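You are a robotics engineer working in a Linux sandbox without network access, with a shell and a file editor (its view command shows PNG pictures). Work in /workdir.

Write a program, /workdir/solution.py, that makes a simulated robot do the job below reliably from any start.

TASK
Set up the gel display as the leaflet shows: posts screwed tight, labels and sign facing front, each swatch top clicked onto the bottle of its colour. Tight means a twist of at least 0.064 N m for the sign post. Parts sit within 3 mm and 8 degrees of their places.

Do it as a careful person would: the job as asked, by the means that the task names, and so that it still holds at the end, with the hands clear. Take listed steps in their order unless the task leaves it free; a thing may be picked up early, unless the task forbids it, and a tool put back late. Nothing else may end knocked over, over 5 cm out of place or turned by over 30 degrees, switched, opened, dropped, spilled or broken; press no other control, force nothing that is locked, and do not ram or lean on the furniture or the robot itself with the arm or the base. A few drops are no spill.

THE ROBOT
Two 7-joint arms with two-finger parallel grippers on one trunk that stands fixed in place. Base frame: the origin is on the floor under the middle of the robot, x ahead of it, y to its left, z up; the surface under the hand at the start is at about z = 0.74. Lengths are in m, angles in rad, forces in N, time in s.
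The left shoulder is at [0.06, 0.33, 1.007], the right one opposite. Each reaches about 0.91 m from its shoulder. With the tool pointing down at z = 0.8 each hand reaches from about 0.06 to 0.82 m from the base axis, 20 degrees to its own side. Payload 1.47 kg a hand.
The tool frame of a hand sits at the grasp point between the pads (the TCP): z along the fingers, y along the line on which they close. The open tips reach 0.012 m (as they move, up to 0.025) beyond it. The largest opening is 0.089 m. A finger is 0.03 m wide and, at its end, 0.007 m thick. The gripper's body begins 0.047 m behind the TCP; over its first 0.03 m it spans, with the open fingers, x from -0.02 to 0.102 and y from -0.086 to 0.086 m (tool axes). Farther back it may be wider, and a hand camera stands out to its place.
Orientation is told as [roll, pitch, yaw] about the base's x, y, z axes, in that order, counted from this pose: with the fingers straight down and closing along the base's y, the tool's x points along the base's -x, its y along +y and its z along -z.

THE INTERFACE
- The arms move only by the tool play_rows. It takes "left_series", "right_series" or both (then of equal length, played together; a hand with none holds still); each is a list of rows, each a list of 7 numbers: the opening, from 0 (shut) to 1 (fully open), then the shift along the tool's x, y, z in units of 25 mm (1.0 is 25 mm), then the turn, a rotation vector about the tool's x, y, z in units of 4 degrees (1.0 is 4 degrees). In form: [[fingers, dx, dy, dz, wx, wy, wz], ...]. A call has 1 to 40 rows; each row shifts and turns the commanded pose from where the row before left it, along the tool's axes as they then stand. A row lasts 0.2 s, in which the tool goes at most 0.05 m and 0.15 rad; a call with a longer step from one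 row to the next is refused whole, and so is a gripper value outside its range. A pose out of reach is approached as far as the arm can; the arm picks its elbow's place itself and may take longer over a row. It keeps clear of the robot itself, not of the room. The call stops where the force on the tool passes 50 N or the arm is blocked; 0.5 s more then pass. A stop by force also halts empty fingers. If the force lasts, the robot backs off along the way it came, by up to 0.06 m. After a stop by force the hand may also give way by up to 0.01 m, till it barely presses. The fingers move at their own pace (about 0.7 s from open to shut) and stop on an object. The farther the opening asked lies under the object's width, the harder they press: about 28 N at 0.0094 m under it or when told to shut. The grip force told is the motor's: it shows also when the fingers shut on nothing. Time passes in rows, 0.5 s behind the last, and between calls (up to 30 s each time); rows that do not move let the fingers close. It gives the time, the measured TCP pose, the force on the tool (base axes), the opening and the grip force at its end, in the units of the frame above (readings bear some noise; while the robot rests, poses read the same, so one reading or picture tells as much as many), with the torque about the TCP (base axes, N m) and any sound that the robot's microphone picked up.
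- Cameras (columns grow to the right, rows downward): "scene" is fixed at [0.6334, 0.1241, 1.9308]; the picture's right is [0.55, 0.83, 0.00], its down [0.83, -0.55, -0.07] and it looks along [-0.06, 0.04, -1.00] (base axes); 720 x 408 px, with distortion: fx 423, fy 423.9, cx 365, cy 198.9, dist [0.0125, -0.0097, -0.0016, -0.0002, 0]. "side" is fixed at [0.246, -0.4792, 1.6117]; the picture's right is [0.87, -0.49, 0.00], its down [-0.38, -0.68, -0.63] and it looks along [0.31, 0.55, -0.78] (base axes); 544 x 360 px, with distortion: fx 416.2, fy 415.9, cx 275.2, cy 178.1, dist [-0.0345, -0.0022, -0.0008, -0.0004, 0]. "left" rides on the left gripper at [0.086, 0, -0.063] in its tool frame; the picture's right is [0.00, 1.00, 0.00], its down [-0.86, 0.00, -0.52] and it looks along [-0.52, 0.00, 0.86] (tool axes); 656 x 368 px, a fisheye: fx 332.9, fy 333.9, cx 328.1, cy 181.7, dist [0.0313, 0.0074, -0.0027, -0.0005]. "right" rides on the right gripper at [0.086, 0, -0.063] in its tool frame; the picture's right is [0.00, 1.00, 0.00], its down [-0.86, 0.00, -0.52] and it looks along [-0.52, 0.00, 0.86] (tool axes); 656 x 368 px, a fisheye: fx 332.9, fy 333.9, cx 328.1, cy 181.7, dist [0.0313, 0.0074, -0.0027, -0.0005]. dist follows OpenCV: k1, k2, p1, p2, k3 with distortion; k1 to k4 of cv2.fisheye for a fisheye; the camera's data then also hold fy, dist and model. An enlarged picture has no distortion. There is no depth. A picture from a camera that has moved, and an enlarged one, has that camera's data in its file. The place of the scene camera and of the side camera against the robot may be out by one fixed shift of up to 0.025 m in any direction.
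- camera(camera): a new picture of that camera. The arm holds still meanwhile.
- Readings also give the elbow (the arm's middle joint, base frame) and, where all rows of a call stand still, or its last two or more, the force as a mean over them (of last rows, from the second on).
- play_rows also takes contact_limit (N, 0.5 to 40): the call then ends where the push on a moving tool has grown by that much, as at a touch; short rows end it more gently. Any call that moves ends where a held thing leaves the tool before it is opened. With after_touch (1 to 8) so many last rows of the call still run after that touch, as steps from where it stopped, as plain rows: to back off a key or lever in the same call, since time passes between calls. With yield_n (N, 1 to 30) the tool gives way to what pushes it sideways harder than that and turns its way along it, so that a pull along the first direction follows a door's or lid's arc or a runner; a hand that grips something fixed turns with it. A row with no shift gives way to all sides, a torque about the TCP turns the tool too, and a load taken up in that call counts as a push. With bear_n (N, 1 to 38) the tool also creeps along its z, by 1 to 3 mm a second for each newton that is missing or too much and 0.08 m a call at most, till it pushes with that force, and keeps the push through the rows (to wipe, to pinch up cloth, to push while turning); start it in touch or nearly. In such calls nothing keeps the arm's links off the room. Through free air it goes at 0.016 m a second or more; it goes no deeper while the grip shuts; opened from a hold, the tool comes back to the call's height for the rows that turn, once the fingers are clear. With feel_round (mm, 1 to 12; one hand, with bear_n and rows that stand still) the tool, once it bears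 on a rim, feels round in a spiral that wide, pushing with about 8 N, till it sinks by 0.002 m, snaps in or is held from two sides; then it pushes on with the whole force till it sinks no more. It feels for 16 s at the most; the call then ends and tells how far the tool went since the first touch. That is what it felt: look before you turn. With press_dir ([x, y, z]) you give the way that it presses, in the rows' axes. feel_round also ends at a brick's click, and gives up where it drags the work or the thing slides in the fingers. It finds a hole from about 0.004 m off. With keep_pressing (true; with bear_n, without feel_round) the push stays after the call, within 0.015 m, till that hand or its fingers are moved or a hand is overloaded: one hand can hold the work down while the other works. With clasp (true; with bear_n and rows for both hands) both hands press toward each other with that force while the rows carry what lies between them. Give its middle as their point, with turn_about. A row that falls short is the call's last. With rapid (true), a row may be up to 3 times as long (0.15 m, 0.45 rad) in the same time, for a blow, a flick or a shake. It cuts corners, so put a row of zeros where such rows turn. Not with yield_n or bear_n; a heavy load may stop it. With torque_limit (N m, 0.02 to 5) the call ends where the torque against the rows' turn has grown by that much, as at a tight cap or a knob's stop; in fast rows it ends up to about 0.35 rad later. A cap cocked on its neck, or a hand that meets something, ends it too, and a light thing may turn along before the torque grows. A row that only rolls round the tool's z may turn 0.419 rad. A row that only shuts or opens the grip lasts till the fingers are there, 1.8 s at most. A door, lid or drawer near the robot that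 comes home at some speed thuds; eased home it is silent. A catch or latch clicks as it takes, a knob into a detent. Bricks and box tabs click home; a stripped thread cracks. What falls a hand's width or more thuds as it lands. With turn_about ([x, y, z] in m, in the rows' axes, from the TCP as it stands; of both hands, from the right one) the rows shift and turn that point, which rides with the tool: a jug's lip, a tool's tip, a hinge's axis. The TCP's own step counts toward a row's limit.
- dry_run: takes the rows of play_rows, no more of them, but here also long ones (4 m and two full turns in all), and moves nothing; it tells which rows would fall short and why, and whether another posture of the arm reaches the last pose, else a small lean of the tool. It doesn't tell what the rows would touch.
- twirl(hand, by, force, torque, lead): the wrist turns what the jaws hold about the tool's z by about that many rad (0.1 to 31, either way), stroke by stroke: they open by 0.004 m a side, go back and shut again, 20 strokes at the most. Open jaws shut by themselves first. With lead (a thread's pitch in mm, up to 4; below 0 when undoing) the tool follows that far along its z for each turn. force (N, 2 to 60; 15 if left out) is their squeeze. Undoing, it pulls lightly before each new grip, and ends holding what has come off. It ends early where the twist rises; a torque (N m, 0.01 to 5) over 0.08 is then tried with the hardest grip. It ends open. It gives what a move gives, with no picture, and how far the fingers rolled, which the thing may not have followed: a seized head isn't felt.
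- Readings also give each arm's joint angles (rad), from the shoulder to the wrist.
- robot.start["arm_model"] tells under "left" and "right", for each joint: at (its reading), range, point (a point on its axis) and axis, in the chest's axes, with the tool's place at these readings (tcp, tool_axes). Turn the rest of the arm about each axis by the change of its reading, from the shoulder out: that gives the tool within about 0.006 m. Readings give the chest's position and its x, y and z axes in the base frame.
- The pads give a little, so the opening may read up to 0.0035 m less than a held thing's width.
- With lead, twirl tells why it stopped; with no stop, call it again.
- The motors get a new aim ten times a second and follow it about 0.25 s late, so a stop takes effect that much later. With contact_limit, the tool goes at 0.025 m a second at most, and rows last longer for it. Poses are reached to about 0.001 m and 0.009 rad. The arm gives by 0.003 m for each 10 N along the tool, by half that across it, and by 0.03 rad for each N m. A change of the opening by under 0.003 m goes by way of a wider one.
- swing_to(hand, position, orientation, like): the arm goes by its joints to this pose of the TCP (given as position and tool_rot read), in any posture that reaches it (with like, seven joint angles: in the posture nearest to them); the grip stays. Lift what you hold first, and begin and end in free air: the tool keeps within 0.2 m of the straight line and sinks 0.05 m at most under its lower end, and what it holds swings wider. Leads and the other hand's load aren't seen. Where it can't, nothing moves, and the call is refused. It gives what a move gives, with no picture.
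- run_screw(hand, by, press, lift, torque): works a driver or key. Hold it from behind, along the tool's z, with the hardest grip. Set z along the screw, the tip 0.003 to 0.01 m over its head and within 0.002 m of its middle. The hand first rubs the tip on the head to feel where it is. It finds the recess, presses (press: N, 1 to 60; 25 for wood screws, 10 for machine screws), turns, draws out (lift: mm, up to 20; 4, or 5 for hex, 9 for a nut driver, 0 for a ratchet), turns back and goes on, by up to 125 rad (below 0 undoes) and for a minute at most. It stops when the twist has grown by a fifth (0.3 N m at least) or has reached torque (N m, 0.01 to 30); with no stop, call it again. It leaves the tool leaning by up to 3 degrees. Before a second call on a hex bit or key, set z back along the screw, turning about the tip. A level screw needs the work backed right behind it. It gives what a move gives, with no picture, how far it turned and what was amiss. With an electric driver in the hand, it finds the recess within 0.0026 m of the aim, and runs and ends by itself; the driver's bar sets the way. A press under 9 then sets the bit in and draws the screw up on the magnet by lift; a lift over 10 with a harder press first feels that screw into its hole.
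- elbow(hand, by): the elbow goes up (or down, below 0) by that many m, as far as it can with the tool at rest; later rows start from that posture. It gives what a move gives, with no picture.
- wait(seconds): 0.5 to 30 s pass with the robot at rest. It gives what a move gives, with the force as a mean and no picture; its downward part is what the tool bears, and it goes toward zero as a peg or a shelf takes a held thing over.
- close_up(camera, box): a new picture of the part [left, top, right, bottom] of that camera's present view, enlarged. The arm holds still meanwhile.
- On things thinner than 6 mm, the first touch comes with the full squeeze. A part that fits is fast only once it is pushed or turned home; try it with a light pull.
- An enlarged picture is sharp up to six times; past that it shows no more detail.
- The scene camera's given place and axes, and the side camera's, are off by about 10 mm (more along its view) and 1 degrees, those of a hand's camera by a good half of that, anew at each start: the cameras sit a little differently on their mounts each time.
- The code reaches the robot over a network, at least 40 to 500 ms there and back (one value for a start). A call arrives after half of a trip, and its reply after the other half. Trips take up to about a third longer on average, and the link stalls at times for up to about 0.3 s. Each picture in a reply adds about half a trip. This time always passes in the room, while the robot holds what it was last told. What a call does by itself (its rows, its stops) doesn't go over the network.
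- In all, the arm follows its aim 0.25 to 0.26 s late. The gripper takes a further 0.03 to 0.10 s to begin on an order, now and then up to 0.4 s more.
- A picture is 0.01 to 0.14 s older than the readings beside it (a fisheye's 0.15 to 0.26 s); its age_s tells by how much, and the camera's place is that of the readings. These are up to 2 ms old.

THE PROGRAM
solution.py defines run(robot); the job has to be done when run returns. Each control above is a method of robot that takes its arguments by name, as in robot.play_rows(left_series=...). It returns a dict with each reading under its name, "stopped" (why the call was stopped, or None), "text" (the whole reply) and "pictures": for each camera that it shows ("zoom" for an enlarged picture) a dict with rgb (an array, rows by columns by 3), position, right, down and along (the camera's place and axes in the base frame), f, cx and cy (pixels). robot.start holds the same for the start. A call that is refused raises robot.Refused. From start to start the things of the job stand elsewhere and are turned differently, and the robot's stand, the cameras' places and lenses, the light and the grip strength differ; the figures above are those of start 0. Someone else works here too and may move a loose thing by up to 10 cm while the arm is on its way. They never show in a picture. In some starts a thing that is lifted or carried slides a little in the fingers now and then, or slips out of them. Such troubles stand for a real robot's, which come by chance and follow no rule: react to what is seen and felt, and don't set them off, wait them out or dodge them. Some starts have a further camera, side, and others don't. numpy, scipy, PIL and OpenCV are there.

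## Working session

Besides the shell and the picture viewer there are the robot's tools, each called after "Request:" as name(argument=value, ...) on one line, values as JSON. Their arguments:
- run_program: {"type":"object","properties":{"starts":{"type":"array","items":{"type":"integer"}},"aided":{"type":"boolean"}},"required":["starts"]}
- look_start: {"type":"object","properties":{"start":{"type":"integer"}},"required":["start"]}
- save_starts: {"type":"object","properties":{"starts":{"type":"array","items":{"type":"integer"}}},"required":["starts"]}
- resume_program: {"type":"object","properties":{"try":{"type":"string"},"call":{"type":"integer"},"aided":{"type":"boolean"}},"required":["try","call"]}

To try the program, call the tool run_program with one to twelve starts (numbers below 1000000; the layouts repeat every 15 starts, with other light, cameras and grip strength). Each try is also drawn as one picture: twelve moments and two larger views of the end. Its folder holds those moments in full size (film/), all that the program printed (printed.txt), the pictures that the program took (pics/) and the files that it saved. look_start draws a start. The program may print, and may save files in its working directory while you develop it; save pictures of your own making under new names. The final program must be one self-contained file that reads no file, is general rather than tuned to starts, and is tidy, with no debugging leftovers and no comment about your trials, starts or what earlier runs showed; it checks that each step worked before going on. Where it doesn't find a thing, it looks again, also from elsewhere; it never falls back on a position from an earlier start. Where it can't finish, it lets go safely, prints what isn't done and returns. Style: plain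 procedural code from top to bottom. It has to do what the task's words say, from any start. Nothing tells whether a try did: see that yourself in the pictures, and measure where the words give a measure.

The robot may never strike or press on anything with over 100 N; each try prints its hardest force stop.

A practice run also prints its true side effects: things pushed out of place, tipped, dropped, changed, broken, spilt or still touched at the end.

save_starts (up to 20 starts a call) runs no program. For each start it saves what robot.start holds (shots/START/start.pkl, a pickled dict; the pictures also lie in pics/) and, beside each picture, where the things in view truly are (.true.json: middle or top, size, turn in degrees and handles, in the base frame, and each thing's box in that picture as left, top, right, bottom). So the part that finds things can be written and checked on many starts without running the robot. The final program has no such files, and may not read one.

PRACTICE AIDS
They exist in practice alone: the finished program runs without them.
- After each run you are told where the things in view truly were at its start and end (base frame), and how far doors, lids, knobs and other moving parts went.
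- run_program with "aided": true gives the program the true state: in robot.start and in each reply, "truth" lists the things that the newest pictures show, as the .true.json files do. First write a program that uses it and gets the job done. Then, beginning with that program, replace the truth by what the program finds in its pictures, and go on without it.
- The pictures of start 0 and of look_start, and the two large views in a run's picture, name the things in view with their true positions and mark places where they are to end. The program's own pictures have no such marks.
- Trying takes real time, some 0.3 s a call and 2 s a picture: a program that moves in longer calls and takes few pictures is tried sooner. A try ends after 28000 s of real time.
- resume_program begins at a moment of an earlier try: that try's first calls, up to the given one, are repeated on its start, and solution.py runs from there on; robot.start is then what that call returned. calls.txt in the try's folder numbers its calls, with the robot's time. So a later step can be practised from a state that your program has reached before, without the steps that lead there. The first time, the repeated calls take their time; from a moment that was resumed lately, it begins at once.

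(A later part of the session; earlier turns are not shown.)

```bash
cd /workdir; cat s5_job.py; cat dbg.py
```

```text
# ---------------------------------------------------------------- choosing grips

FINGER_TIP = 0.025
FINGER_HALF = 0.0155


def grip(width, spare, low, spin, tilt, skew=0.0, shift=9 * MM):
    """A way to hold a part: the tool's pose in the part's frame, with the openings before and after.

    The pads reach down to the height low. The tool is spun about the part's upright axis, tilted
    about the line on which it closes, and skewed across it; a skewed part comes round to the pads.
    """
    corner = -np.clip(tilt / 0.4, -1, 1) * shift
    pinch = standing(0, 0, spin, low + (FINGER_HALF - abs(corner)) * np.sin(abs(tilt))) @ pose(turn=(0, np.pi, 0))
    tool = pose(turn=(0, tilt, 0)) @ pose((-corner, 0, -FINGER_TIP))
    middle = pose((0, 0, -0.012))
    return {'pose': pinch @ middle @ pose(turn=(skew, 0, 0)) @ inv(middle) @ tool, 'held': inv(pinch @ tool),
            'width': width, 'opening': width + spare, 'tilt': abs(tilt), 'cost': abs(tilt) + 1.5 * abs(skew)}


@functools.cache
def grips(kind):
    tilts, spins, halves = np.radians([0, 10, -10, 20, -20, 30, -30, 40, -40, 50, -50]), np.arange(24) * np.pi / 12, (0, np.pi)
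    if kind == 'sign':
        return [grip(0.014, 0.025 + 0.06 * abs(skew), 0.028, spin, tilt, skew)
                for spin, tilt, skew in itertools.product(halves, tilts[:5], np.radians(np.arange(-40, 41, 5)))]
    if kind == 'riser':
        by_sides = [grip(0.048, 0.018 + 0.05 * abs(skew), 0.012, spin, tilt, skew, 0)
                    for spin, tilt, skew in itertools.product(halves, tilts, np.radians([0, 8, -8]))]
        return by_sides + [grip(0.031, 0.013, 0.0355, spin + np.pi / 2, side * tilt, shift=FINGER_HALF - 3 * MM)
                           for spin, side, tilt in itertools.product(halves, (1, -1), np.radians(np.arange(30, 61, 5)))]
    width, low = {'bottle': (0.018, 0.045), 'top': (0.024, 0.0035), 'post': (0.014, 0.108)}[kind]
    return [grip(width, 0.016, low, spin, tilt) for spin, tilt in itertools.product(spins, tilts)]


def standoff(name, T):
    """The pose, back along the tool, at which the fingers are just clear of a part that they would hold at T."""
    corners = apply(inv(T), box_of(name, np.eye(4)))
    return T @ pose((0, 0, min(corners[:, 2].min() - FINGER_TIP, -0.02) - 0.008)) if kind_of(name) in ('bottle', 'top', 'post') \
        else T @ pose((0, 0, -0.05))


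def room(hand, name, way, T, around):
    """How much room the open hand has round a part at the pose T; below zero where it can't take it there."""
    tool, back = T @ way['pose'], T @ standoff(name, way['pose'])
    if tool[2, 2] > -0.3 or not all(reachable(hand, P) for P in (tool, back, shifted(tool, 0.025 * UP))):
        return -1.0
    least = 0.012
    for P in (tool, shifted(tool, (back - tool)[:3, 3] / 2), back):
        solids = hand_solids(P, way['opening'])
        least = min(gap(solids, around, least), least if lowest(solids) > TABLE_Z + 2 * MM else -1.0)
        if least < 0:
            break
    return least


def usable(hand, name, ways, T, *but):
    """Those of the grips that fit round a part at the pose T, each with a cost, the cheapest first."""
    around = [body for body in obstacles(hand, name, *but) if norm(body['middle'] - T[:3, 3]) < body['radius'] + 0.35]
    found = []
    for way in ways:
        clear = room(hand, name, way, T, around)
        if clear > 3 * MM:
            roll = abs(roll_of(hand, T @ way['pose']))
            found.append((way['cost'] + 50 * (0.012 - clear) + max(0, roll - 2.2) + 0.02 * roll, way))
    return sorted(found, key=lambda pair: pair[0])


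def settled(way):
    """A grip as it is once the part has come round to the pads."""
    return dict(way, pose=inv(way['held']))


def free_places(hand, name, keep_clear=()):
    """Poses on the open table where a part can wait, those handy for this hand first."""
    around = surroundings(name) + list(keep_clear)
    spots = sorted(itertools.product(np.arange(0.34, 0.66, 0.03), np.arange(-0.38, 0.48, 0.03)),
                   key=lambda spot: norm(np.subtract(spot, (0.42, 0.28 * SIDE[hand]))))
    for x, y in spots:
        for yaw in np.arange(12) * np.pi / 6:
            T = standing(x, y, yaw)
            solids = placed(SHAPES[kind_of(name)]['solids'], T)
            corners = box_of(name, T)
            if corners[:, 0].min() > 0.3 and -0.42 < corners[:, 1].min() and corners[:, 1].max() < 0.53 \
                    and gap(solids, around, 0.045) >= 0.045:
                yield T


def plan(hand, name, goals, keep_clear=()):
    """A grip that takes a part to one of its goals or, failing that, to a place from which another grip does.

    Gives the grip, the pose to which it takes the part, and whether that is a goal.
    """
    kind = kind_of(name)
    steepest = {'post': 0.8, 'sign': 0.4}.get(kind, 0.2)
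    here = usable(hand, name, grips(kind), PARTS[name])
    direct = [(cost + more, way, goal) for cost, way in [pair for pair in here if pair[1]['tilt'] < steepest][:40]
              for goal in goals for more, _ in usable(hand, name, [settled(way)], goal)]
    if direct:
        return *min(direct, key=lambda option: option[0])[1:], True
    upright = [way for way in grips(kind) if way['cost'] == 0]
    last = [way for goal in goals[:2] for _, way in usable(hand, name, upright, goal)[:8]]
    for T in itertools.islice(free_places(hand, name, keep_clear), 200 if here and (last or not goals) else 0):
        if not goals or usable(hand, name, last, T):
            for _, way in here[:12]:
                if usable(hand, name, [settled(way)], T):
                    return way, T, False
    raise Setback(f'no grip was found for the {name}')


# ---------------------------------------------------------------- picking and placing


def nearer_hand(robot, position):
    """Chooses the hand for a place, and takes the other out of its way."""
    hand = HANDS[int(position[1] < 0)]
    rest(robot, other_hand(hand))
    return hand


def close_on(robot, hand, name, way):
    """Comes up to a part, looks once more, and shuts the fingers on it."""
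    kind, arm = kind_of(name), ARMS[hand]
    back = standoff(name, way['pose'])
    open_to(robot, hand, way['opening'])
    travel(robot, hand, PARTS[name] @ back)
    view = look(robot, hand, near(box_of(name), arm['pose'][:3, 3]))
    spin = 0.01 if kind in ('riser', 'sign', 'plinth') else 0
    T, share = refine(kind, [view], PARTS[name], (1.5 * MM, 1.5 * MM, 0, 0, 0, spin), 3 * MM, surroundings(name))
    if share < 0.45 or apart(T, PARTS[name])[0] > 5 * MM:
        raise Setback(f'the {name} has moved')
    relocate(name, T)
    rows = rows_between(arm['pose'], T @ back, 0.005) + rows_between(T @ back, T @ way['pose'], 0.005)
    if play(robot, hand, rows + still(2), contact_limit=5)['stopped']:
        line(robot, hand, T @ back)
        raise Setback(f'the fingers met something at the {name}')
    open_to(robot, hand, 0)


def near(points, centre, reach=0.09):
    """The points, each drawn in to within reach of the centre."""
    return centre + (points - centre) * np.minimum(1, reach / norm((points - centre)[:, :2]))[:, None] ** (1, 1, 0)


def pick_up(robot, hand, name, way):
    arm = ARMS[hand]
    close_on(robot, hand, name, way)
    arm['load'] = {'name': name, 'pose': way['held'], 'way': settled(way)}
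    del PARTS[name]
    line(robot, hand, shifted(arm['pose'], 0.025 * UP), 0.005)
    open_to(robot, hand, 0)
    check_hold(hand)


def check_hold(hand):
    arm = ARMS[hand]
    if abs(arm['width'] - arm['load']['way']['width']) > 5 * MM:
        raise Setback(f"the {arm['load']['name']} is not rightly in the {hand} hand")


def carried(hand):
    """The pose of what a hand holds."""
    return ARMS[hand]['pose'] @ ARMS[hand]['load']['pose']


def tool_for(hand, T):
    """The tool's pose that brings what it holds to the pose T."""
    return T @ inv(ARMS[hand]['load']['pose'])


def measure_load(robot, hand, watcher, border):
    """Finds how a part lies in the hand, by the watcher's camera. Gives the picture."""
    load = ARMS[hand]['load']
    check_hold(hand)
    box = box_of(load['name'], carried(hand))
    view = look(robot, watcher, near(box, ARMS[hand]['pose'][:3, 3]) if watcher == hand else box, border)
    kind, tool = kind_of(load['name']), ARMS[hand]['pose']
    pads = pose((0, 0, 0.015))
    twist = {'bottle': 0.03, 'top': 0.03}.get(kind, 1e-4)
    across = 0.3 * MM if watcher == hand else 1.5 * MM

    def held(p):
        return pads @ pose(p[:3], (p[3], p[4], 0)) @ inv(pads) @ load['pose'] @ pose(turn=(0, 0, p[5]))

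    p, share = align(SHAPES[kind], [view], lambda p, _: inv(view['pose']) @ tool @ held(p),
                     (3 * MM, across, 3 * MM, 0.004, 0.06, twist), 6 * MM, surroundings())
    if share < 0.4:
        raise Setback(f"the {load['name']} was not seen in the {hand} hand")
    load['pose'] = held(p)
    return view


def lower(robot, hand, goal, force=3.0):
    """Brings the load over its goal and down till it touches. Gives how high over the goal it has stayed."""
    above = shifted(goal, UP * (carried(hand) - goal)[2, 3])
    line(robot, hand, tool_for(hand, above))
    rows = rows_between(ARMS[hand]['pose'], tool_for(hand, shifted(goal, -4 * MM * UP)), 2 * MM)
    reply = play(robot, hand, rows + still(1), contact_limit=force)
    check_hold(hand)
    return reply


def press(robot, hand, force, **options):
    """Pushes the load straight down."""
    way = (-UP @ ARMS[hand]['pose'][:3, :3]).tolist()
    return play(robot, hand, still(6), bear_n=force, press_dir=way, **options)


def let_go(robot, hand):
    """Opens the fingers and draws them back."""
    arm, load = ARMS[hand], ARMS[hand]['load']
    PARTS[load['name']] = carried(hand)
    arm['load'] = None
    open_to(robot, hand, load['way']['opening'])
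    line(robot, hand, PARTS[load['name']] @ standoff(load['name'], inv(load['pose'])), 0.008)


def set_down(robot, hand, T):
    """Stands the load on the table."""
    name = ARMS[hand]['load']['name']
    travel(robot, hand, tool_for(hand, shifted(T, 0.015 * UP)))
    measure_load(robot, hand, hand, 0.01)
    lower(robot, hand, T, 2.0)
    let_go(robot, hand)
    PARTS[name] = standing(*PARTS[name][:2, 3], yaw_of(PARTS[name]))


def move_aside(robot, name, keep_clear):
    hand = nearer_hand(robot, PARTS[name][:3, 3])
    inspect(robot, hand, name)
    way, place, _ = plan(hand, name, [], keep_clear)
    pick_up(robot, hand, name, way)
    set_down(robot, hand, place)


# ---------------------------------------------------------------- bringing the plinth within reach

PLINTH_GYRATION = 0.085


def flat_points(points):
    points = np.asarray(points)
    return points[..., 0] + 1j * points[..., 1]


def strain(middle, way):
    """By how much a plinth lies out of the upright reach of either hand, or too near; places are complex numbers."""
    ends = middle[..., None] + way[..., None] * flat_points([*STUDS, (-93, FRONT_Y), (93, FRONT_Y)]) * MM
    corners = middle[..., None] + way[..., None] * flat_points(oblong(140, 76, 0))
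    far = np.max([abs(ends - flat_points(SHOULDER[hand])).max(-1) for hand in HANDS], 0)
    return np.maximum(far - 0.665, 0.285 - corners.real.min(-1))


def plan_pull():
    """A peg and a path along which to pull it, with the plinth's poses on the way and the small parts in it."""
    P = PARTS['plinth']
    options = list(itertools.product(flat_points(PEGS) * MM, np.arange(0.33, 0.62, 0.015), np.arange(-0.15, 0.16, 0.015),
                                     (-0.6, -0.3, 0, 0.3, 0.6)))
    peg, x, y, bend = np.array(options).T
    way = np.full(len(peg), np.exp(1j * yaw_of(P)))
    start = flat_points(P[:3, 3]) + way * peg
    k = np.linspace(0, 1, 25)[:, None]
    path = start + (x + 1j * y - start) * (k + 1j * bend * k * (1 - k))
    ways = [way]
    for step in np.diff(path, axis=0):
        ways.append(ways[-1] * np.exp(1j * (np.conj(ways[-1] * peg) * step).imag / (PLINTH_GYRATION ** 2 + abs(peg) ** 2)))
    ways = np.array(ways)
    middles = path - ways * peg
    cost = abs(np.diff(path, axis=0)).sum(0) + 20 * np.maximum(0, strain(middles[-1], ways[-1]) + 0.015)
    in_way = {}
    for name in PARTS.keys() - {'plinth'}:
        corners = flat_points(box_of(name)[::2][[0, 1, 3, 2, 0]])
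        small = kind_of(name) in ('bottle', 'top')
        outline = corners[:4].mean(keepdims=True) if small else np.linspace(corners[:-1], corners[1:], 9).ravel()
        local = (outline[:, None, None] - middles) / ways
        clear = np.hypot(np.maximum(abs(local.real) - 0.14, 0), np.maximum(abs(local.imag) - 0.076, 0)).min(0)
        touches = (clear < np.minimum(clear[0] - 3 * MM, 0.04 if small else 0.02)).any(0)
        if small:
            in_way[name] = touches | (clear[-1] < 0.03)
        cost = cost + (0.15 * in_way[name] if small else 10 * touches)
    best = cost.argmin()
    poses = [standing(m.real, m.imag, np.angle(w)) for m, w in zip(middles[:, best], ways[:, best])]
    return (peg[best].real, peg[best].imag, 0), poses, sorted(name for name in in_way if in_way[name][best])


def pull(robot, peg, poses):
    """Pinches a peg and draws the plinth along."""
    points = [apply(T, peg) for T in poses]
    hand = nearer_hand(robot, points[0])
    arm, around, options = ARMS[hand], obstacles(hand, 'plinth'), []
    for spin, tilt in itertools.product(np.arange(24) * np.pi / 12, (0, 0.2, -0.2)):
        way = grip(0.0095, 0.02, 0.0255, spin, tilt)
        way['pose'] = shifted(way['pose'], peg)
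        tools = [shifted(poses[0] @ way['pose'], point - points[0]) for point in points[::4]]
        if all(reachable(hand, T) and reachable(hand, T @ pose((0, 0, -0.05))) for T in tools):
            clear = min(gap(hand_solids(T, way['opening']), around) for T in tools)
            options.append((abs(tilt) + 0.1 * abs(roll_of(hand, tools[3])) - 30 * clear, clear, way))
    if not options or min(options, key=lambda option: option[0])[1] < 5 * MM:
        raise Setback('no grip was found for the plinth')
    way = min(options, key=lambda option: option[0])[2]
    close_on(robot, hand, 'plinth', way)
    try:
        if abs(arm['width'] - way['width']) > 5 * MM:
            raise Setback('the peg was missed')
        tools = [shifted(arm['pose'], point - points[0]) for point in points]
        move(robot, hand, [row for A, B in zip(tools, tools[1:]) for row in rows_between(A, B, 0.008)])
        PARTS['plinth'] = poses[-1]
    finally:
        open_to(robot, hand, way['opening'])
        line(robot, hand, arm['pose'] @ pose((0, 0, -0.05)))


def bring_plinth(robot):
    """Step 1: stands the plinth where both hands reach all of it."""
    for pulls in range(4):
        P = PARTS['plinth']
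        if strain(flat_points(P[:3, 3]), np.exp(1j * yaw_of(P))) < 0:
            if pulls:
                for hand in HANDS:
                    calibrate(robot, hand)
            return
        peg, poses, in_way = plan_pull()
        for name in in_way:
            move_aside(robot, name, [body for T in poses[::2] for body in placed(SHAPES['plinth']['solids'][:1], T)])
< truncated lines 327-357 >
...eturn P @ pose(np.array([*STUDS[POSTS.index(name)], 22 if name in FITTED else 25]) * MM)
    return P @ pose(np.array((0, BACK_Y, 22) if kind == 'riser' else (0, STUDS[0][1], 172)) * MM)


def goals_of(name):
    """A part's place, in each of the turns that look alike."""
    count = {'post': 8, 'riser': 2}.get(kind_of(name), 1)
    return [goal_of(name) @ pose(turn=(0, 0, 2 * np.pi * k / count)) for k in range(count)]


def off_goal(name, T):
    """How far a pose is from a part's place: sideways, in height and in angle."""
    off = (T - goal_of(name))[:3, 3]
    return norm(off[:2]), off[2], lean_of(T) if kind_of(name) == 'post' else min(apart(T, goal)[1] for goal in goals_of(name))


def seat(robot, hand, name, spin):
    """Takes the load to its place and works it home. Spin is the turn about its axis that it may keep."""
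    kind, base = kind_of(name), base_of(name)
    watcher = other_hand(hand) if kind == 'sign' else hand
    for _ in range(3):
        travel(robot, hand, tool_for(hand, shifted(goal_of(name) @ spin, (DEPTH[kind] + 0.012) * UP)))
        if watcher != hand:
            side = PARTS['plinth'][:2, 1] * np.sign(PARTS['plinth'][:2, 1] @ (SHOULDER[watcher] - carried(hand)[:3, 3])[:2])
            travel(robot, watcher, viewpoint(watcher, box_of(name, carried(hand)), 0.28, 1.0, np.arctan2(side[1], side[0])))
        view = measure_load(robot, hand, watcher, 0.035)
        screens = surroundings(base) + placed(SHAPES[kind]['solids'], carried(hand))
        T, share = refine(kind_of(base), [view], PARTS[base], (1.5 * MM, 1.5 * MM, 0, 0, 0, 0.005), 3 * MM, screens)
        if share < 0.4:
            raise Setback(f'the {base} has moved')
        relocate(base, T)
        goal = goal_of(name) @ spin
        heard = lower(robot, hand, goal).get('heard')
        if off_goal(name, carried(hand))[1] > 2.5 * MM:
            heard = press(robot, hand, 8, feel_round=3).get('heard') or heard
        heard = press(robot, hand, 10).get('heard') or heard
        measure_load(robot, hand, watcher, 0.01)
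        aside, high, turned = off_goal(name, carried(hand))
        if aside < 2.5 * MM and high < 2.5 * MM and turned < 0.12:
            return
        line(robot, hand, shifted(ARMS[hand]['pose'], (DEPTH[kind] + 0.012 - high) * UP), 0.005)
    raise Setback(f'the {name} would not go home')


def tighten(robot, hand, name):
    """Screws a post that stands on its stud tight."""
    ways = usable(hand, name, [way for way in grips('post') if way['tilt'] == 0], PARTS[name])
    if not ways:
        raise Setback(f'no grip was found to tighten the {name}')
    way = ways[0][1]
    close_on(robot, hand, name, way)
    for _ in range(3):
        reply = note(robot.twirl(hand=hand, by=25, force=20, torque=0.1, lead=1.0))
        tight = 'rose to the torque' in reply['text']
        if tight:
            break
    open_to(robot, hand, way['opening'])
    line(robot, hand, shifted(ARMS[hand]['pose'], 0.06 * UP), 0.008)
    if not tight:
        raise Setback(f'the {name} did not get tight')


def install(robot, name):
    """Fetches a part and fits it."""
    kind = kind_of(name)
    for _ in range(4):
        if name not in PARTS:
            raise Setback(f'the {name} was not seen')
        hand = nearer_hand(robot, PARTS[name][:3, 3])
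        inspect(robot, hand, name)
        way, place, final = plan(hand, name, goals_of(name))
        pick_up(robot, hand, name, way)
        if not final:
            set_down(robot, hand, place)
            continue
        seat(robot, hand, name, inv(goal_of(name)) @ place)
        let_go(robot, hand)
        if kind == 'post':
            PARTS[name] = goal_of(name)
            tighten(robot, hand, name)
        FITTED.append(name)
        PARTS[name] = goal_of(name)
        return
    raise Setback(f'the {name} could not be brought to its place')


def survey(robot):
    """Finds anew the plinth and all that is not yet fitted to it."""
    scene = overview(robot)
    T, share = refine('plinth', [scene], PARTS['plinth'], (0.01, 0.01, 0, 0, 0, 0.1), 0.03, surroundings('plinth'))
    if share < 0.7:
        T = search([scene], 'plinth')
    if T is None:
        raise Setback('the plinth was not seen')
    if apart(T, PARTS['plinth'])[0] > 3 * MM or apart(T, PARTS['plinth'])[1] > 0.02:
        relocate('plinth', T)
    find_all(scene, [name for name in STEPS if name not in FITTED])


def run(robot):
    for hand in HANDS:
        ARMS[hand] = {'opening': 1.0, 'error': np.eye(4), 'grey': np.ones(3), 'load': None}
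    note(robot.start)
    for hand in HANDS:
        swing(robot, hand, rest_pose(hand))
    get_bearings(robot)
    bring_plinth(robot)
    for name in STEPS:
        install(robot, name)
    for hand in HANDS:
        rest(robot, hand)


# ======== development hooks (not part of the final program)
import pickle as _pk, time as _time, sys as _sys, traceback as _tb
np.set_printoptions(precision=4, suppress=True, linewidth=200)
LOG = []; TRUTH = {}; _F = open('debug.txt', 'w'); _N = [0, 0.0, 0]
def say(*a): print(f'{_N[0]:4d} {_N[1]:6.1f}', *a, file=_F, flush=True)
def _truth(reply):
    seen = {}
    for t in reply.get('truth') or []:
        k = seen[t['name']] = seen.get(t['name'], -1) + 1
        TRUTH[t['name'] + (str(k) if t['name'] == 'sign post' else '')] = t
def _chain(depth=2):
    fr = _sys._getframe(depth); chain = []
    while fr and fr.f_code.co_name != 'run' and len(chain) < 9:
        if not fr.f_code.co_name.startswith(('<', '_')): chain.append(fr.f_code.co_name)
        fr = fr.f_back
    return chain
def _p(T): return f'({T[0,3]*1000:.1f} {T[1,3]*1000:.1f} {T[2,3]*1000:.1f} y{np.degrees(yaw_of(T)):.1f} l{np.degrees(lean_of(T)):.1f})'
class _Spy:
    def __init__(self, robot): self._r = robot; self.start = robot.start; self.Refused = robot.Refused; _truth(robot.start)
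    def __getattr__(self, name):
        f = getattr(self._r, name)
        def call(**kw):
            _N[0] += 1
            r = f(**kw); _truth(r); _N[1] = r.get('t', _N[1])
            if name == 'close_up':
                _N[2] += 1
                LOG.append(dict(n=_N[0], camera=kw['camera'], chain=_chain(), truth=dict(TRUTH), fits=[], fitted=list(FITTED),
                                arms={h: dict(a, load=a['load'] and dict(a['load'])) for h, a in ARMS.items()}, parts=dict(PARTS), scene=SCENE['error']))
            elif r.get('stopped') or r.get('heard') or name in ('twirl', 'elbow', 'swing_to') or any(k in kw for k in ('bear_n', 'contact_limit')):
                h = kw.get('hand') or ('left' if 'left_series' in kw else 'right')
                say(' ', name, '<'.join(_chain()[:3]), {k: v for k, v in kw.items() if 'series' not in k and k not in ('position', 'orientation', 'like', 'press_dir', 'hand')},
                    'z', r[h + '_position'][2], 'F', r[h + '_contact_force'], 'w', r[h + '_width'], *(f'{k}={str(v)[:90]}' for k, v in r.items() if v and (k in ('stopped', 'heard', 'fingers rolled') or 'since' in k)),
                    *([np.array(r[h + '_joint angles']).round(1)] if name in ('elbow', 'swing_to') else []))
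            return r
        return call
def _wrap(name, before=None, after=None):
    f = globals()[name]
    def g(*a, **k):
        if before: before(*a, **k)
        r = f(*a, **k)
        if after: after(r, *a, **k)
        return r
    g.__code__ = g.__code__.replace(co_name='_w'); globals()[name] = g
def _true(name):
    k = kind_of(name); P = PARTS.get(name)
    c = [t for n, t in TRUTH.items() if k in n.rstrip('01').split()[-1:] and (k not in ('bottle', 'top') or n.split()[0] == name.split()[0])]
    if not c or P is None: return ''
    t = min(c, key=lambda t: norm(np.array(t['centre'][:2]) - P[:2, 3]))
    return f"true ({t['centre'][0]*1000:.0f} {t['centre'][1]*1000:.0f} {t['foot_top_z'][0]*1000:.0f} y{t['yaw']:.0f} l{t['tilt']:.0f})"
def _refined(r, kind, views, T, *a):
    c = _chain(3)
    if c[0] in ('search', 'nail_side'): return
    LOG[-1]['fits'].append((kind, r[0])); say('  refine', c[0], kind, f'pic{_N[2]} share {r[1]:.2f} d', ((r[0] - T)[:3, 3] * 1000).round(1), f'{np.degrees(apart(r[0], T)[1]):.1f}')
_wrap('refine', after=_refined)
_wrap('align', after=lambda r, *a: _chain(3)[0] != 'refine' and say('  align', _chain(3)[0], f'pic{_N[2]} share {r[1]:.2f} p', (r[0] * 1000).round(1)))
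_wrap('inspect', after=lambda r, robot, hand, name: say(' inspected', name, _p(PARTS[name]), _true(name)))
_wrap('calibrate', after=lambda r, robot, hand: say('calibrated', hand, _p(PARTS['plinth']), _true('plinth')))
_wrap('close_on', before=lambda robot, hand, name, way: say(' close_on', hand, name, f"cost {np.degrees(way['cost']):.0f} roll {roll_of(hand, PARTS[name] @ way['pose']):.2f}"),
      after=lambda r, robot, hand, name, way: say('  width', ARMS[hand]['width'], 'err', ((ARMS[hand]['pose'] - PARTS[name] @ way['pose'])[:3, 3] * 1000).round(1)))
def _loaded(r, robot, hand, *a):
    n = ARMS[hand]['load']['name']; LOG[-1]['fits'].append((kind_of(n), carried(hand)))
    try: o = off_goal(n, carried(hand)); o = f'off {o[0]*1000:.1f} {o[1]*1000:.1f} {np.degrees(o[2]):.1f}'
    except KeyError: o = ''
    say('  load', _p(carried(hand)), o, 'w', ARMS[hand]['width'])
_wrap('measure_load', after=_loaded)
_wrap('install', before=lambda robot, name: say('INSTALL', name), after=lambda r, robot, name: say(' done', name, _p(PARTS[name]), _true(name)))
_wrap('move_aside', before=lambda robot, name, *a: say('ASIDE', name))
_wrap('set_down', before=lambda robot, hand, T: say(' set_down', _p(T)))
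_wrap('pull', before=lambda robot, peg, poses: say('PULL', _p(poses[0]), _p(poses[-1])))
_wrap('find_all', after=lambda r, view, names: say('found', 'missing', [n for n in names if n not in PARTS], 'plinth' in PARTS and _p(PARTS['plinth'])))
_Setback = Setback
class Setback(_Setback):
    def __init__(self, text):
        super().__init__(text)
        if _chain()[0] != 'plan': say('SETBACK', text, '<'.join(_chain()))
_run = run
def run(robot):
    t0 = _time.process_time()
    try: _run(_Spy(robot))
    except Exception as e:
        say(_tb.format_exc()); print('ERROR', repr(e))
    finally:
        _pk.dump(LOG, open('log.pkl', 'wb')); say('cpu', round(_time.process_time() - t0))
```

```bash
cd /workdir; sed -n 320,362p s5_job.py; cat mock.py; cat dev.py; cat pv.py; cat build.sh
```

```text
            if pulls:
                for hand in HANDS:
                    calibrate(robot, hand)
            return
        peg, poses, in_way = plan_pull()
        for name in in_way:
            move_aside(robot, name, [body for T in poses[::2] for body in placed(SHAPES['plinth']['solids'][:1], T)])
        pull(robot, peg, poses)
        survey(robot)
    raise Setback('the plinth is not within reach')


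# ---------------------------------------------------------------- the job

STEPS = (*POSTS, 'riser', *(f'{colour} {kind}' for row in (BACK_ROW, FRONT_ROW) for kind in ('bottle', 'top')
                            for colour in row), 'sign')
DEPTH = {'post': 0.010, 'riser': 0.012, 'bottle': 0.008, 'top': 0.010, 'sign': 0.009}


def base_of(name):
    """The part that carries this one."""
    colour = colour_of(name)
    return f'{colour} bottle' if kind_of(name) == 'top' else 'riser' if colour in BACK_ROW else 'plinth'


def goal_of(name):
    """A part's place on the display, as the leaflet shows it."""
    kind, colour, P = kind_of(name), colour_of(name), PARTS['plinth']
    if kind == 'top':
        x, y, z = apply(PARTS[base_of(name)], (0, 0, 0.062))
        return standing(x, y, yaw_of(P), z)
    if colour in BACK_ROW:
        x, y, z = apply(PARTS['riser'], (SLOTS_X[BACK_ROW.index(colour)] * MM, 0, 0.034))
        return standing(x, y, yaw_of(P), z)
    if kind == 'bottle':
        return P @ pose(np.array([SLOTS_X[FRONT_ROW.index(colour)], FRONT_Y, 14]) * MM)
    if kind == 'post':
        return P @ pose(np.array([*STUDS[POSTS.index(name)], 22 if name in FITTED else 25]) * MM)
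    return P @ pose(np.array((0, BACK_Y, 22) if kind == 'riser' else (0, STUDS[0][1], 172)) * MM)


def goals_of(name):
    """A part's place, in each of the turns that look alike."""
"""Kinematic stand-in for the robot with perfect vision, to try the planners offline."""
import pickle,json,sys,time,numpy as np,traceback
from scipy.spatial.transform import Rotation as R
import solution as S
L=pickle.load(open('/workdir/layouts.pkl','rb'))
class Robot:
    class Refused(Exception): pass
    def __init__(s,i):
        s.start=pickle.load(open(f'/workdir/shots/{i}/start.pkl','rb'));s.T={};s.w={};s.rows=0;s.calls=0;s.want=0
        for h in S.HANDS:
            s.T[h]=S.pose(s.start[h+'_position']);s.T[h][:3,:3]=S.DOWN;s.w[h]=0.0885
    def reply(s):
        s.calls+=1;r={'stopped':None,'text':'rose to the torque','t':s.rows*.2,'heard':'snap'}
        for h in S.HANDS:
            r[h+'_position']=s.T[h][:3,3].copy();r[h+'_tool_rot']=R.from_matrix(s.T[h][:3,:3]@S.DOWN).as_euler('xyz');r[h+'_width']=s.w[h];r[h+'_joint angles']=S.posture_for(h,s.T[h])
        return r
    def play_rows(s,**k):
        for h in S.HANDS:
            for row in k.get(h+'_series',[]):
                d=np.array(row[1:4])*.025;w=np.array(row[4:])*np.radians(4)
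                assert np.linalg.norm(d)<.05 and np.linalg.norm(w)<.15,row
                s.T[h]=s.T[h]@S.pose(d,w);s.w[h]=row[0]*.0885 or s.want;s.rows+=1
            if h+'_series' in k and k.get('contact_limit',9)<4: s.T[h]=S.shifted(s.T[h],.004*S.UP)
        return s.reply()
    def swing_to(s,hand,position,orientation,like):
        s.T[hand]=S.pose(position);s.T[hand][:3,:3]=R.from_euler('xyz',orientation).as_matrix()@S.DOWN;return s.reply()
    def elbow(s,**k): return s.reply()
    def twirl(s,**k): return s.reply()
    def close_up(s,camera,box):
        C=s.T[camera]@S.MOUNT if camera in s.T else np.eye(4);s.calls+=1
        return {'pictures':{'zoom':dict(rgb=np.zeros((9,9,3),np.uint8),f=500,cx=4,cy=4,position=C[:3,3],right=C[:3,0],down=C[:3,1],along=C[:3,2])}}
S.refine=lambda kind,views,T,*a:(T,1.0)
S.match=lambda views,kind,colour,poses,*a:(poses[0],1,1.0)
S.align=lambda shape,views,place,spread,*a:(np.zeros(len(spread)),1.0)
S.label_side=lambda views,T,s:T
S.nail_side=lambda views,T,s:T if len(views)>1 else None
S.table_grey=lambda v:np.ones(3)
S.survey=lambda robot:[S.rest(robot,h) for h in S.HANDS]
_close=S.close_on
OUT=[]
def close_on(robot,hand,name,way):
    robot.want=way['width'];w=name.split()
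    OUT.append(f"{w[0][:3]}{w[-1][0].upper()}{hand[0] if (hand=='left')!=(w[-1] in('bottle','riser')) else ''}"+(f"{np.degrees(way['cost']):.0f}" if way['cost'] else ''))
    _close(robot,hand,name,way)
S.close_on=close_on
def one(i):
    if L[i] is None: return f'{i} none'
    S.PARTS.clear();S.FITTED.clear();OUT.clear();r=Robot(i);t0=time.time();rng=np.random.default_rng(i)
    def bearings(robot):
        S.PARTS.update(L[i])
        for n in S.THINGS:
            if n not in S.PARTS and 'top' in n: S.PARTS[n]=S.standing(.5+.05*S.THINGS.index(n)%4,-.4)
            if n in S.PARTS and 'top' in n: S.PARTS[n]=S.standing(*S.PARTS[n][:2,3],rng.uniform(-3,3))
        for h in S.HANDS: S.calibrate(robot,h)
    S.get_bearings=bearings
    try: S.run(r);e=''
    except S.Setback as x: e='FAIL '+str(x)+' @'+'>'.join(f.name for f in traceback.extract_tb(x.__traceback__)[2:])
    P=S.PARTS['plinth']
    return f"{i} P({P[0,3]:.2f},{P[1,3]:.2f},{np.degrees(S.yaw_of(P)):.0f}) {' '.join(OUT)} t={r.rows*.2:.0f} calls={r.calls} cpu={time.time()-t0:.0f} {e}"
if __name__=='__main__':
    from multiprocessing import Pool
    with Pool(2) as p:
        for o in p.imap(one,list(map(int,sys.argv[1:]))): print(o,flush=True)
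import json,glob,pickle,time,sys,os
for _f in ('s1_geom.py','s2_vision.py'): exec(open('/workdir/'+_f).read())
np.set_printoptions(precision=3, suppress=True, linewidth=170)
def loadv(f,E=np.eye(4)):
    c=json.load(open(f.replace('.png','.json')))
    rgb=cv2.imread(f)[:,:,::-1].astype(np.float32)/255
    T=camera_pose(c)
    return dict(rgb=rgb,f=c['f'],centre=np.array([c['cx'],c['cy']]),pose=T@E,given=T,screens=[],file=f)
def overlay(view,items,scale=1,gamma=0.7,screens=()):
    im=(255*np.clip(view['rgb'],0,1)**gamma).astype(np.uint8)
    im=cv2.resize(im,None,fx=scale,fy=scale,interpolation=cv2.INTER_CUBIC)
    for kind,T in items:
        Tc=inv(view['pose'])@T
        pts,n,c=edges(SHAPES[kind] if isinstance(kind,str) else kind,view,Tc,list(screens)+view['screens'])
        for u,v in (pixels(view,apply(Tc,pts))+0.5)*scale-0.5:
            cv2.circle(im,(int(round(u*16)),int(round(v*16))),12,(0,255,0),-1,cv2.LINE_AA,4)
    return im
def save(ims,cols=3,out='/workdir/pics/m.png',scale=1):
    ims=[i if i.dtype==np.uint8 else (255*np.clip(i,0,1)).astype(np.uint8) for i in ims]
    if scale!=1: ims=[cv2.resize(i,None,fx=scale,fy=scale,interpolation=cv2.INTER_AREA) for i in ims]
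    h=max(i.shape[0] for i in ims);w=max(i.shape[1] for i in ims);cols=min(cols,len(ims))
    W=np.zeros((h*-(-len(ims)//cols),w*cols,3),np.uint8)
    for j,i in enumerate(ims): W[j//cols*h:j//cols*h+i.shape[0],j%cols*w:j%cols*w+i.shape[1]]=i
    cv2.imwrite(out,W[...,::-1])
for _f in ('s3_motion.py','s4_find.py','s5_job.py'): exec(open('/workdir/'+_f).read())
def loadrun(d):
    L=pickle.load(open(d+'/log.pkl','rb'));fs=sorted(glob.glob(d+'/pics/*zoom.png'),key=lambda f:int(os.path.basename(f).split('_')[0]))
    assert len(L)==len(fs),(len(L),len(fs))
    V=[]
    for l,f in zip(L,fs):
        v=loadv(f);v.update(l)
        if l['camera'] in HANDS:
            a=l['arms'][l['camera']];v['tool']=v['given']@inv(MOUNT);v['pose']=v['given']@a['error']
            v['screens']=hand_solids(v['tool'],a['width'])[2:];v['grey']=a.get('grey')
        V.append(v)
    return V
def tpose(t): return standing(t['centre'][0], t['centre'][1], np.radians(t['yaw']), t['foot_top_z'][0])
def devcal(V,hand,T0,screens=()):
    W=[v for v in V if v['camera']==hand and v['tag']=='display plinth']
    def place(p,v): return inv(v['given']@pose(p[:3],p[3:6]))@T0@standing(p[6],p[7],p[8],0)
    p,s=align(SHAPES['plinth'],W,place,[.006,.006,.012]+[.012]*3+[.02,.02,.1],0.02,screens)
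    E=pose(p[:3],p[3:6])
    for v in V:
        if v['camera']==hand: v['pose']=v['given']@E
    return p,s,T0@standing(p[6],p[7],p[8],0),W
def calibrated(r):
    V=loadrun(r);T0=tpose(V[0]['truth']['display plinth']);P={}
    for h in HANDS: P[h]=devcal(V,h,T0)[2]
    return V,P
def element_fit(el,items,spread,reach=0.002,others=()):
    """items: (view, pose); fits shift(3, mm) and growth of half size (3, mm) of one solid or mark"""
    pts=el.get('corners',el.get('outline'));mid=(pts.max(0)+pts.min(0))/2;half=np.maximum(np.ptp(pts,axis=0)/2,1e-3)
    shape={'solids':[el] if 'corners' in el else [],'marks':[] if 'corners' in el else [el]}
    W=[dict(v,T=T,screens=v['screens']+placed(list(others) if 'corners' in el else [],T)) for v,T in items]
    def place(p,v):
        A=np.diag(np.r_[1+p[3:]/half,1]);return inv(v['pose'])@v['T']@pose(mid+p[:3])@A@pose(-mid)
    p,s=align(shape,W,place,np.array(spread)*MM+1e-7,reach)
    return np.round((mid+p[:3])*1000,2),np.round((half+p[3:])*1000,2),round(s,2)
def shot(i,zoom=1.9):
    c=pickle.load(open(f'/workdir/shots/{i}/start.pkl','rb'))['pictures']['scene']
    H,W=c['rgb'].shape[:2];f=c['f']*zoom;ce=np.array([c['cx'],c['cy']])*zoom
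    u,v=np.meshgrid(np.arange(int(W*zoom)),np.arange(int(H*zoom)))
    uv=raw_pixels(c,np.c_[((u-ce[0])/f).ravel(),((v-ce[1])/f).ravel(),np.ones(u.size)]).reshape(*u.shape,2).astype('f4')
    rgb=cv2.remap(c['rgb'],uv,None,cv2.INTER_CUBIC).astype('f4')/255
    th=json.load(open(f'/workdir/shots/{i}/pics/000_scene.true.json'))['things']
    return dict(rgb=rgb,f=f,centre=ce,pose=camera_pose(c),given=camera_pose(c),screens=[],things=th,zoom=zoom)

def pics(d,ks,scale=.5,cols=4,all=False):
    L=pickle.load(open(d+'/log.pkl','rb'));fs=sorted(glob.glob(d+'/pics/*zoom.png'),key=lambda f:int(os.path.basename(f).split('_')[0]));ims=[]
    for k in ks:
        l=L[k-1];v=loadv(fs[k-1])
        if l['camera'] in HANDS:
            a=l['arms'][l['camera']];v['pose']=v['given']@a['error'];v['screens']=hand_solids(v['given']@inv(MOUNT),a['width'])[2:]
        else: v['pose']=l['scene']@v['given']
        im=overlay(v,[(kind_of(n),T) for n,T in l['parts'].items()] if all else l['fits']);cv2.putText(im,f"{k} {l['chain'][1:3]}",(5,25),0,.7,(255,255,0),2);ims.append(im)
    save(ims,cols,scale=scale)
from dev import *
a=sys.argv[2:];ks=[int(k) for k in a if k.isdigit()]
pics('runs/'+sys.argv[1],ks,scale=.5 if len(ks)>3 else .8,cols=4 if len(ks)<=8 else 6,all='all' in a)
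#!/bin/bash
cd /workdir; cat s1_geom.py s2_vision.py s3_motion.py s4_find.py s5_job.py "$@" > solution.py; python3 -m pyflakes solution.py 2>/dev/null; python3 -c "import solution"
```

```bash
cd /workdir; ls runs | tail -5; cut -c1-230 runs/017_start13/debug.txt; ls runs/017_start13
```

```text
015_start1
015_start13
015_start8
017_start0
017_start13
   1    4.0   swing_to swing {} z 1.02 F [0.4, 0.5, -0.3] w 0.0889 [-0.6 -0.7 -0.2  2.5 -0.2  1.4  0.2]
   2    7.7   swing_to swing {} z 1.0202 F [0.6, 1.0, 0.9] w 0.0886 [-0.6 -0.7 -0.2  2.5 -0.2  1.4  0.2]
   6    7.7 found missing [] (472.4 50.5 740.0 y-171.3 l0.0)
   8   17.8 found missing [] (491.4 21.9 740.0 y-171.7 l0.0)
   8   17.8   align tie_scene pic5 share 1.00 p [ 0.6  2.  -8.8 -4.5 -1.3 -0.2]
   8   17.8 found missing [] (491.4 21.9 740.0 y-171.7 l0.0)
  18   58.9   align calibrate pic10 share 0.98 p [ 2.7 -2.   3.8 -4.6 -8.   0.1  0.8 -1.1 -3.2]
  18   58.9 calibrated left (490.5 22.9 740.0 y-171.9 l0.0) true (491 22 740 y-172 l0)
  31  103.6   align calibrate pic15 share 0.99 p [ 2.6  1.2  5.1 -7.4  3.3 -5.2 -0.8 -0.   3. ]
  31  103.6 calibrated right (491.3 23.0 740.0 y-171.7 l0.0) true (491 22 740 y-172 l0)
  31  103.6   align tie_scene pic15 share 1.00 p [ 0.  -0.1  0.1 -3.4 -0.9 -0.2]
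  31  103.6 found missing [] (491.3 23.0 740.0 y-171.7 l0.0)
  31  103.6 INSTALL first post
  33  119.3   refine inspect post pic16 share 0.97 d [ 2.  -1.5  0. ] 0.0
  33  119.3   refine inspect post pic16 share 0.97 d [ 0. -0.  0.] 0.0
  33  119.3  inspected first post (740.0 -256.5 750.0 y0.0 l0.0) true (739 -256 750 y-91 l0)
  33  119.3  close_on right first post cost 10 roll -0.16
  36  127.0   refine close_on post pic17 share 0.88 d [-0.7  0.5  0. ] 0.0
  37  130.9   play_rows play<close_on<pick_up {'contact_limit': 5} z 0.8849 F [-0.5, 0.1, 0.0] w 0.0297
  38  132.6   width 0.0138 err [-0.7 -0.  -0.3]
  42  141.3   align measure_load pic18 share 0.91 p [-6.9 -0.   4.3  0.9 37.6 -0. ]
  42  141.3   load (607.8 -22.9 783.7 y8.1 l2.0) off 1.9 18.7 2.0 w 0.0138
  42  141.3   refine seat plinth pic18 share 0.95 d [-0.1 -0.   0. ] 0.1
  44  145.5   play_rows play<lower<seat {'contact_limit': 3.0} z 0.9086 F [0.1, -0.1, 0.5] w 0.0138 stopped=stopped in row 10 (right hand): the force on the tool changed by as much as was asked; the
  45  153.1   play_rows play<press<seat {'bear_n': 8, 'feel_round': 3} z 0.8996 F [-0.4, 1.5, 0.2] w 0.0138 stopped=stopped in row 6 (right hand): it sank and bears again, or is held from two sides; the com the right tool went sin
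  46  155.0   play_rows play<press<seat {'bear_n': 10} z 0.8996 F [-4.2, -2.3, 9.6] w 0.0138
  47  155.0   align measure_load pic19 share 0.92 p [ 1.9  0.1 -2.3  0.7 20.3 -0. ]
  47  155.0   load (608.0 -22.0 762.0 y8.3 l1.3) off 1.0 -3.0 1.3 w 0.0138
  49  159.6  close_on right first post cost 0 roll 0.11
  52  163.7   refine close_on post pic20 share 0.81 d [-0.2 -0.2  0. ] 0.0
  53  167.7   play_rows play<close_on<tighten {'contact_limit': 5} z 0.8971 F [-0.4, 1.3, -0.2] w 0.0297
  54  169.3   width 0.0136 err [-1.3 -0.4 -0.9]
  55  228.8   twirl tighten<install {'by': 25, 'force': 20, 'torque': 0.1, 'lead': 1.0} z 0.8943 F [0.4, -0.1, -0.5] w 0.0215 fingers rolled=18.675
  56  247.2   twirl tighten<install {'by': 25, 'force': 20, 'torque': 0.1, 'lead': 1.0} z 0.8943 F [0.6, 0.0, -0.4] w 0.0215 stopped=the twist at the wrist rose to the torque asked for fingers rolled=0.035
  58  251.3  done first post (609.0 -21.8 762.0 y-171.8 l0.0) true (608 -22 762 y-77 l0)
  58  251.3 INSTALL second post
  60  256.8   refine inspect post pic21 share 0.96 d [0.9 0.3 0. ] 0.0
  60  256.8   refine inspect post pic21 share 0.96 d [ 0. -0.  0.] 0.0
  60  256.8  inspected second post (740.9 -165.7 750.0 y0.0 l0.0) true (740 -166 750 y-91 l0)
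  60  256.8  close_on right second post cost 10 roll -0.30
  63  264.1   refine close_on post pic22 share 0.92 d [ 0.3 -0.3  0. ] 0.0
  64  268.0   play_rows play<close_on<pick_up {'contact_limit': 5} z 0.8849 F [0.2, 0.2, -0.5] w 0.0296
  65  269.5   width 0.014 err [-0.4 -0.1 -0.3]
  69  278.9   align measure_load pic23 share 0.94 p [-7.1 -0.1  3.7  0.9 28.3  0. ]
  69  278.9   load (389.0 -53.1 785.1 y8.4 l1.5) off 1.9 20.1 1.5 w 0.014
  69  278.9   refine seat plinth pic23 share 1.00 d [0.5 0.1 0. ] 0.1
  71  283.2   play_rows play<lower<seat {'contact_limit': 3.0} z 0.9085 F [-0.1, -0.2, 0.7] w 0.014 stopped=stopped in row 10 (right hand): the force on the tool changed by as much as was asked; the
  72  300.4   play_rows play<press<seat {'bear_n': 8, 'feel_round': 3} z 0.899 F [-0.7, -2.1, 1.1] w 0.0138 stopped=stopped in row 6 (right hand): it sank and bears again, or is held from two sides; the com the right tool went sin
  73  302.2   play_rows play<press<seat {'bear_n': 10} z 0.899 F [-2.5, -4.0, 9.7] w 0.0138
  74  302.2   align measure_load pic24 share 0.99 p [-1.   0.1 -3.2  3.5 17.9  0. ]
  74  302.2   load (391.5 -56.1 762.6 y7.1 l1.1) off 2.7 -2.4 1.1 w 0.0138
  77  307.3   align measure_load pic25 share 0.95 p [  -0.9   -0.     4.1   -2.2 -115.5    0. ]
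  77  307.3   load (381.8 -62.5 795.9 y7.9 l6.3) off 13.3 30.9 6.3 w 0.0138
  77  307.3   refine seat plinth pic25 share 0.35 d [-1.9 -1.   0. ] 2.1
  77  307.3 SETBACK the plinth has moved seat<install
  77  307.3 Traceback (most recent call last):
  File "solution.py", line 1498, in run
    try: _run(_Spy(robot))
         ~~~~^^^^^^^^^^^^^
  File "solution.py", line 1415, in run
    install(robot, name)
    ~~~~~~~^^^^^^^^^^^^^
  File "solution.py", line 1459, in _w
    r = f(*a, **k)
  File "solution.py", line 1382, in install
    seat(robot, hand, name, inv(goal_of(name)) @ place)
    ~~~~^^^^^^^^^^^^^^^^^^^^^^^^^^^^^^^^^^^^^^^^^^^^^^^
  File "solution.py", line 1336, in seat
    raise Setback(f'the {base} has moved')
<run_path>.Setback: the plinth has moved

  77  307.3 cpu 26
calls.txt
debug.txt
film
film.png
log.pkl
pics
printed.txt
solution.py
```

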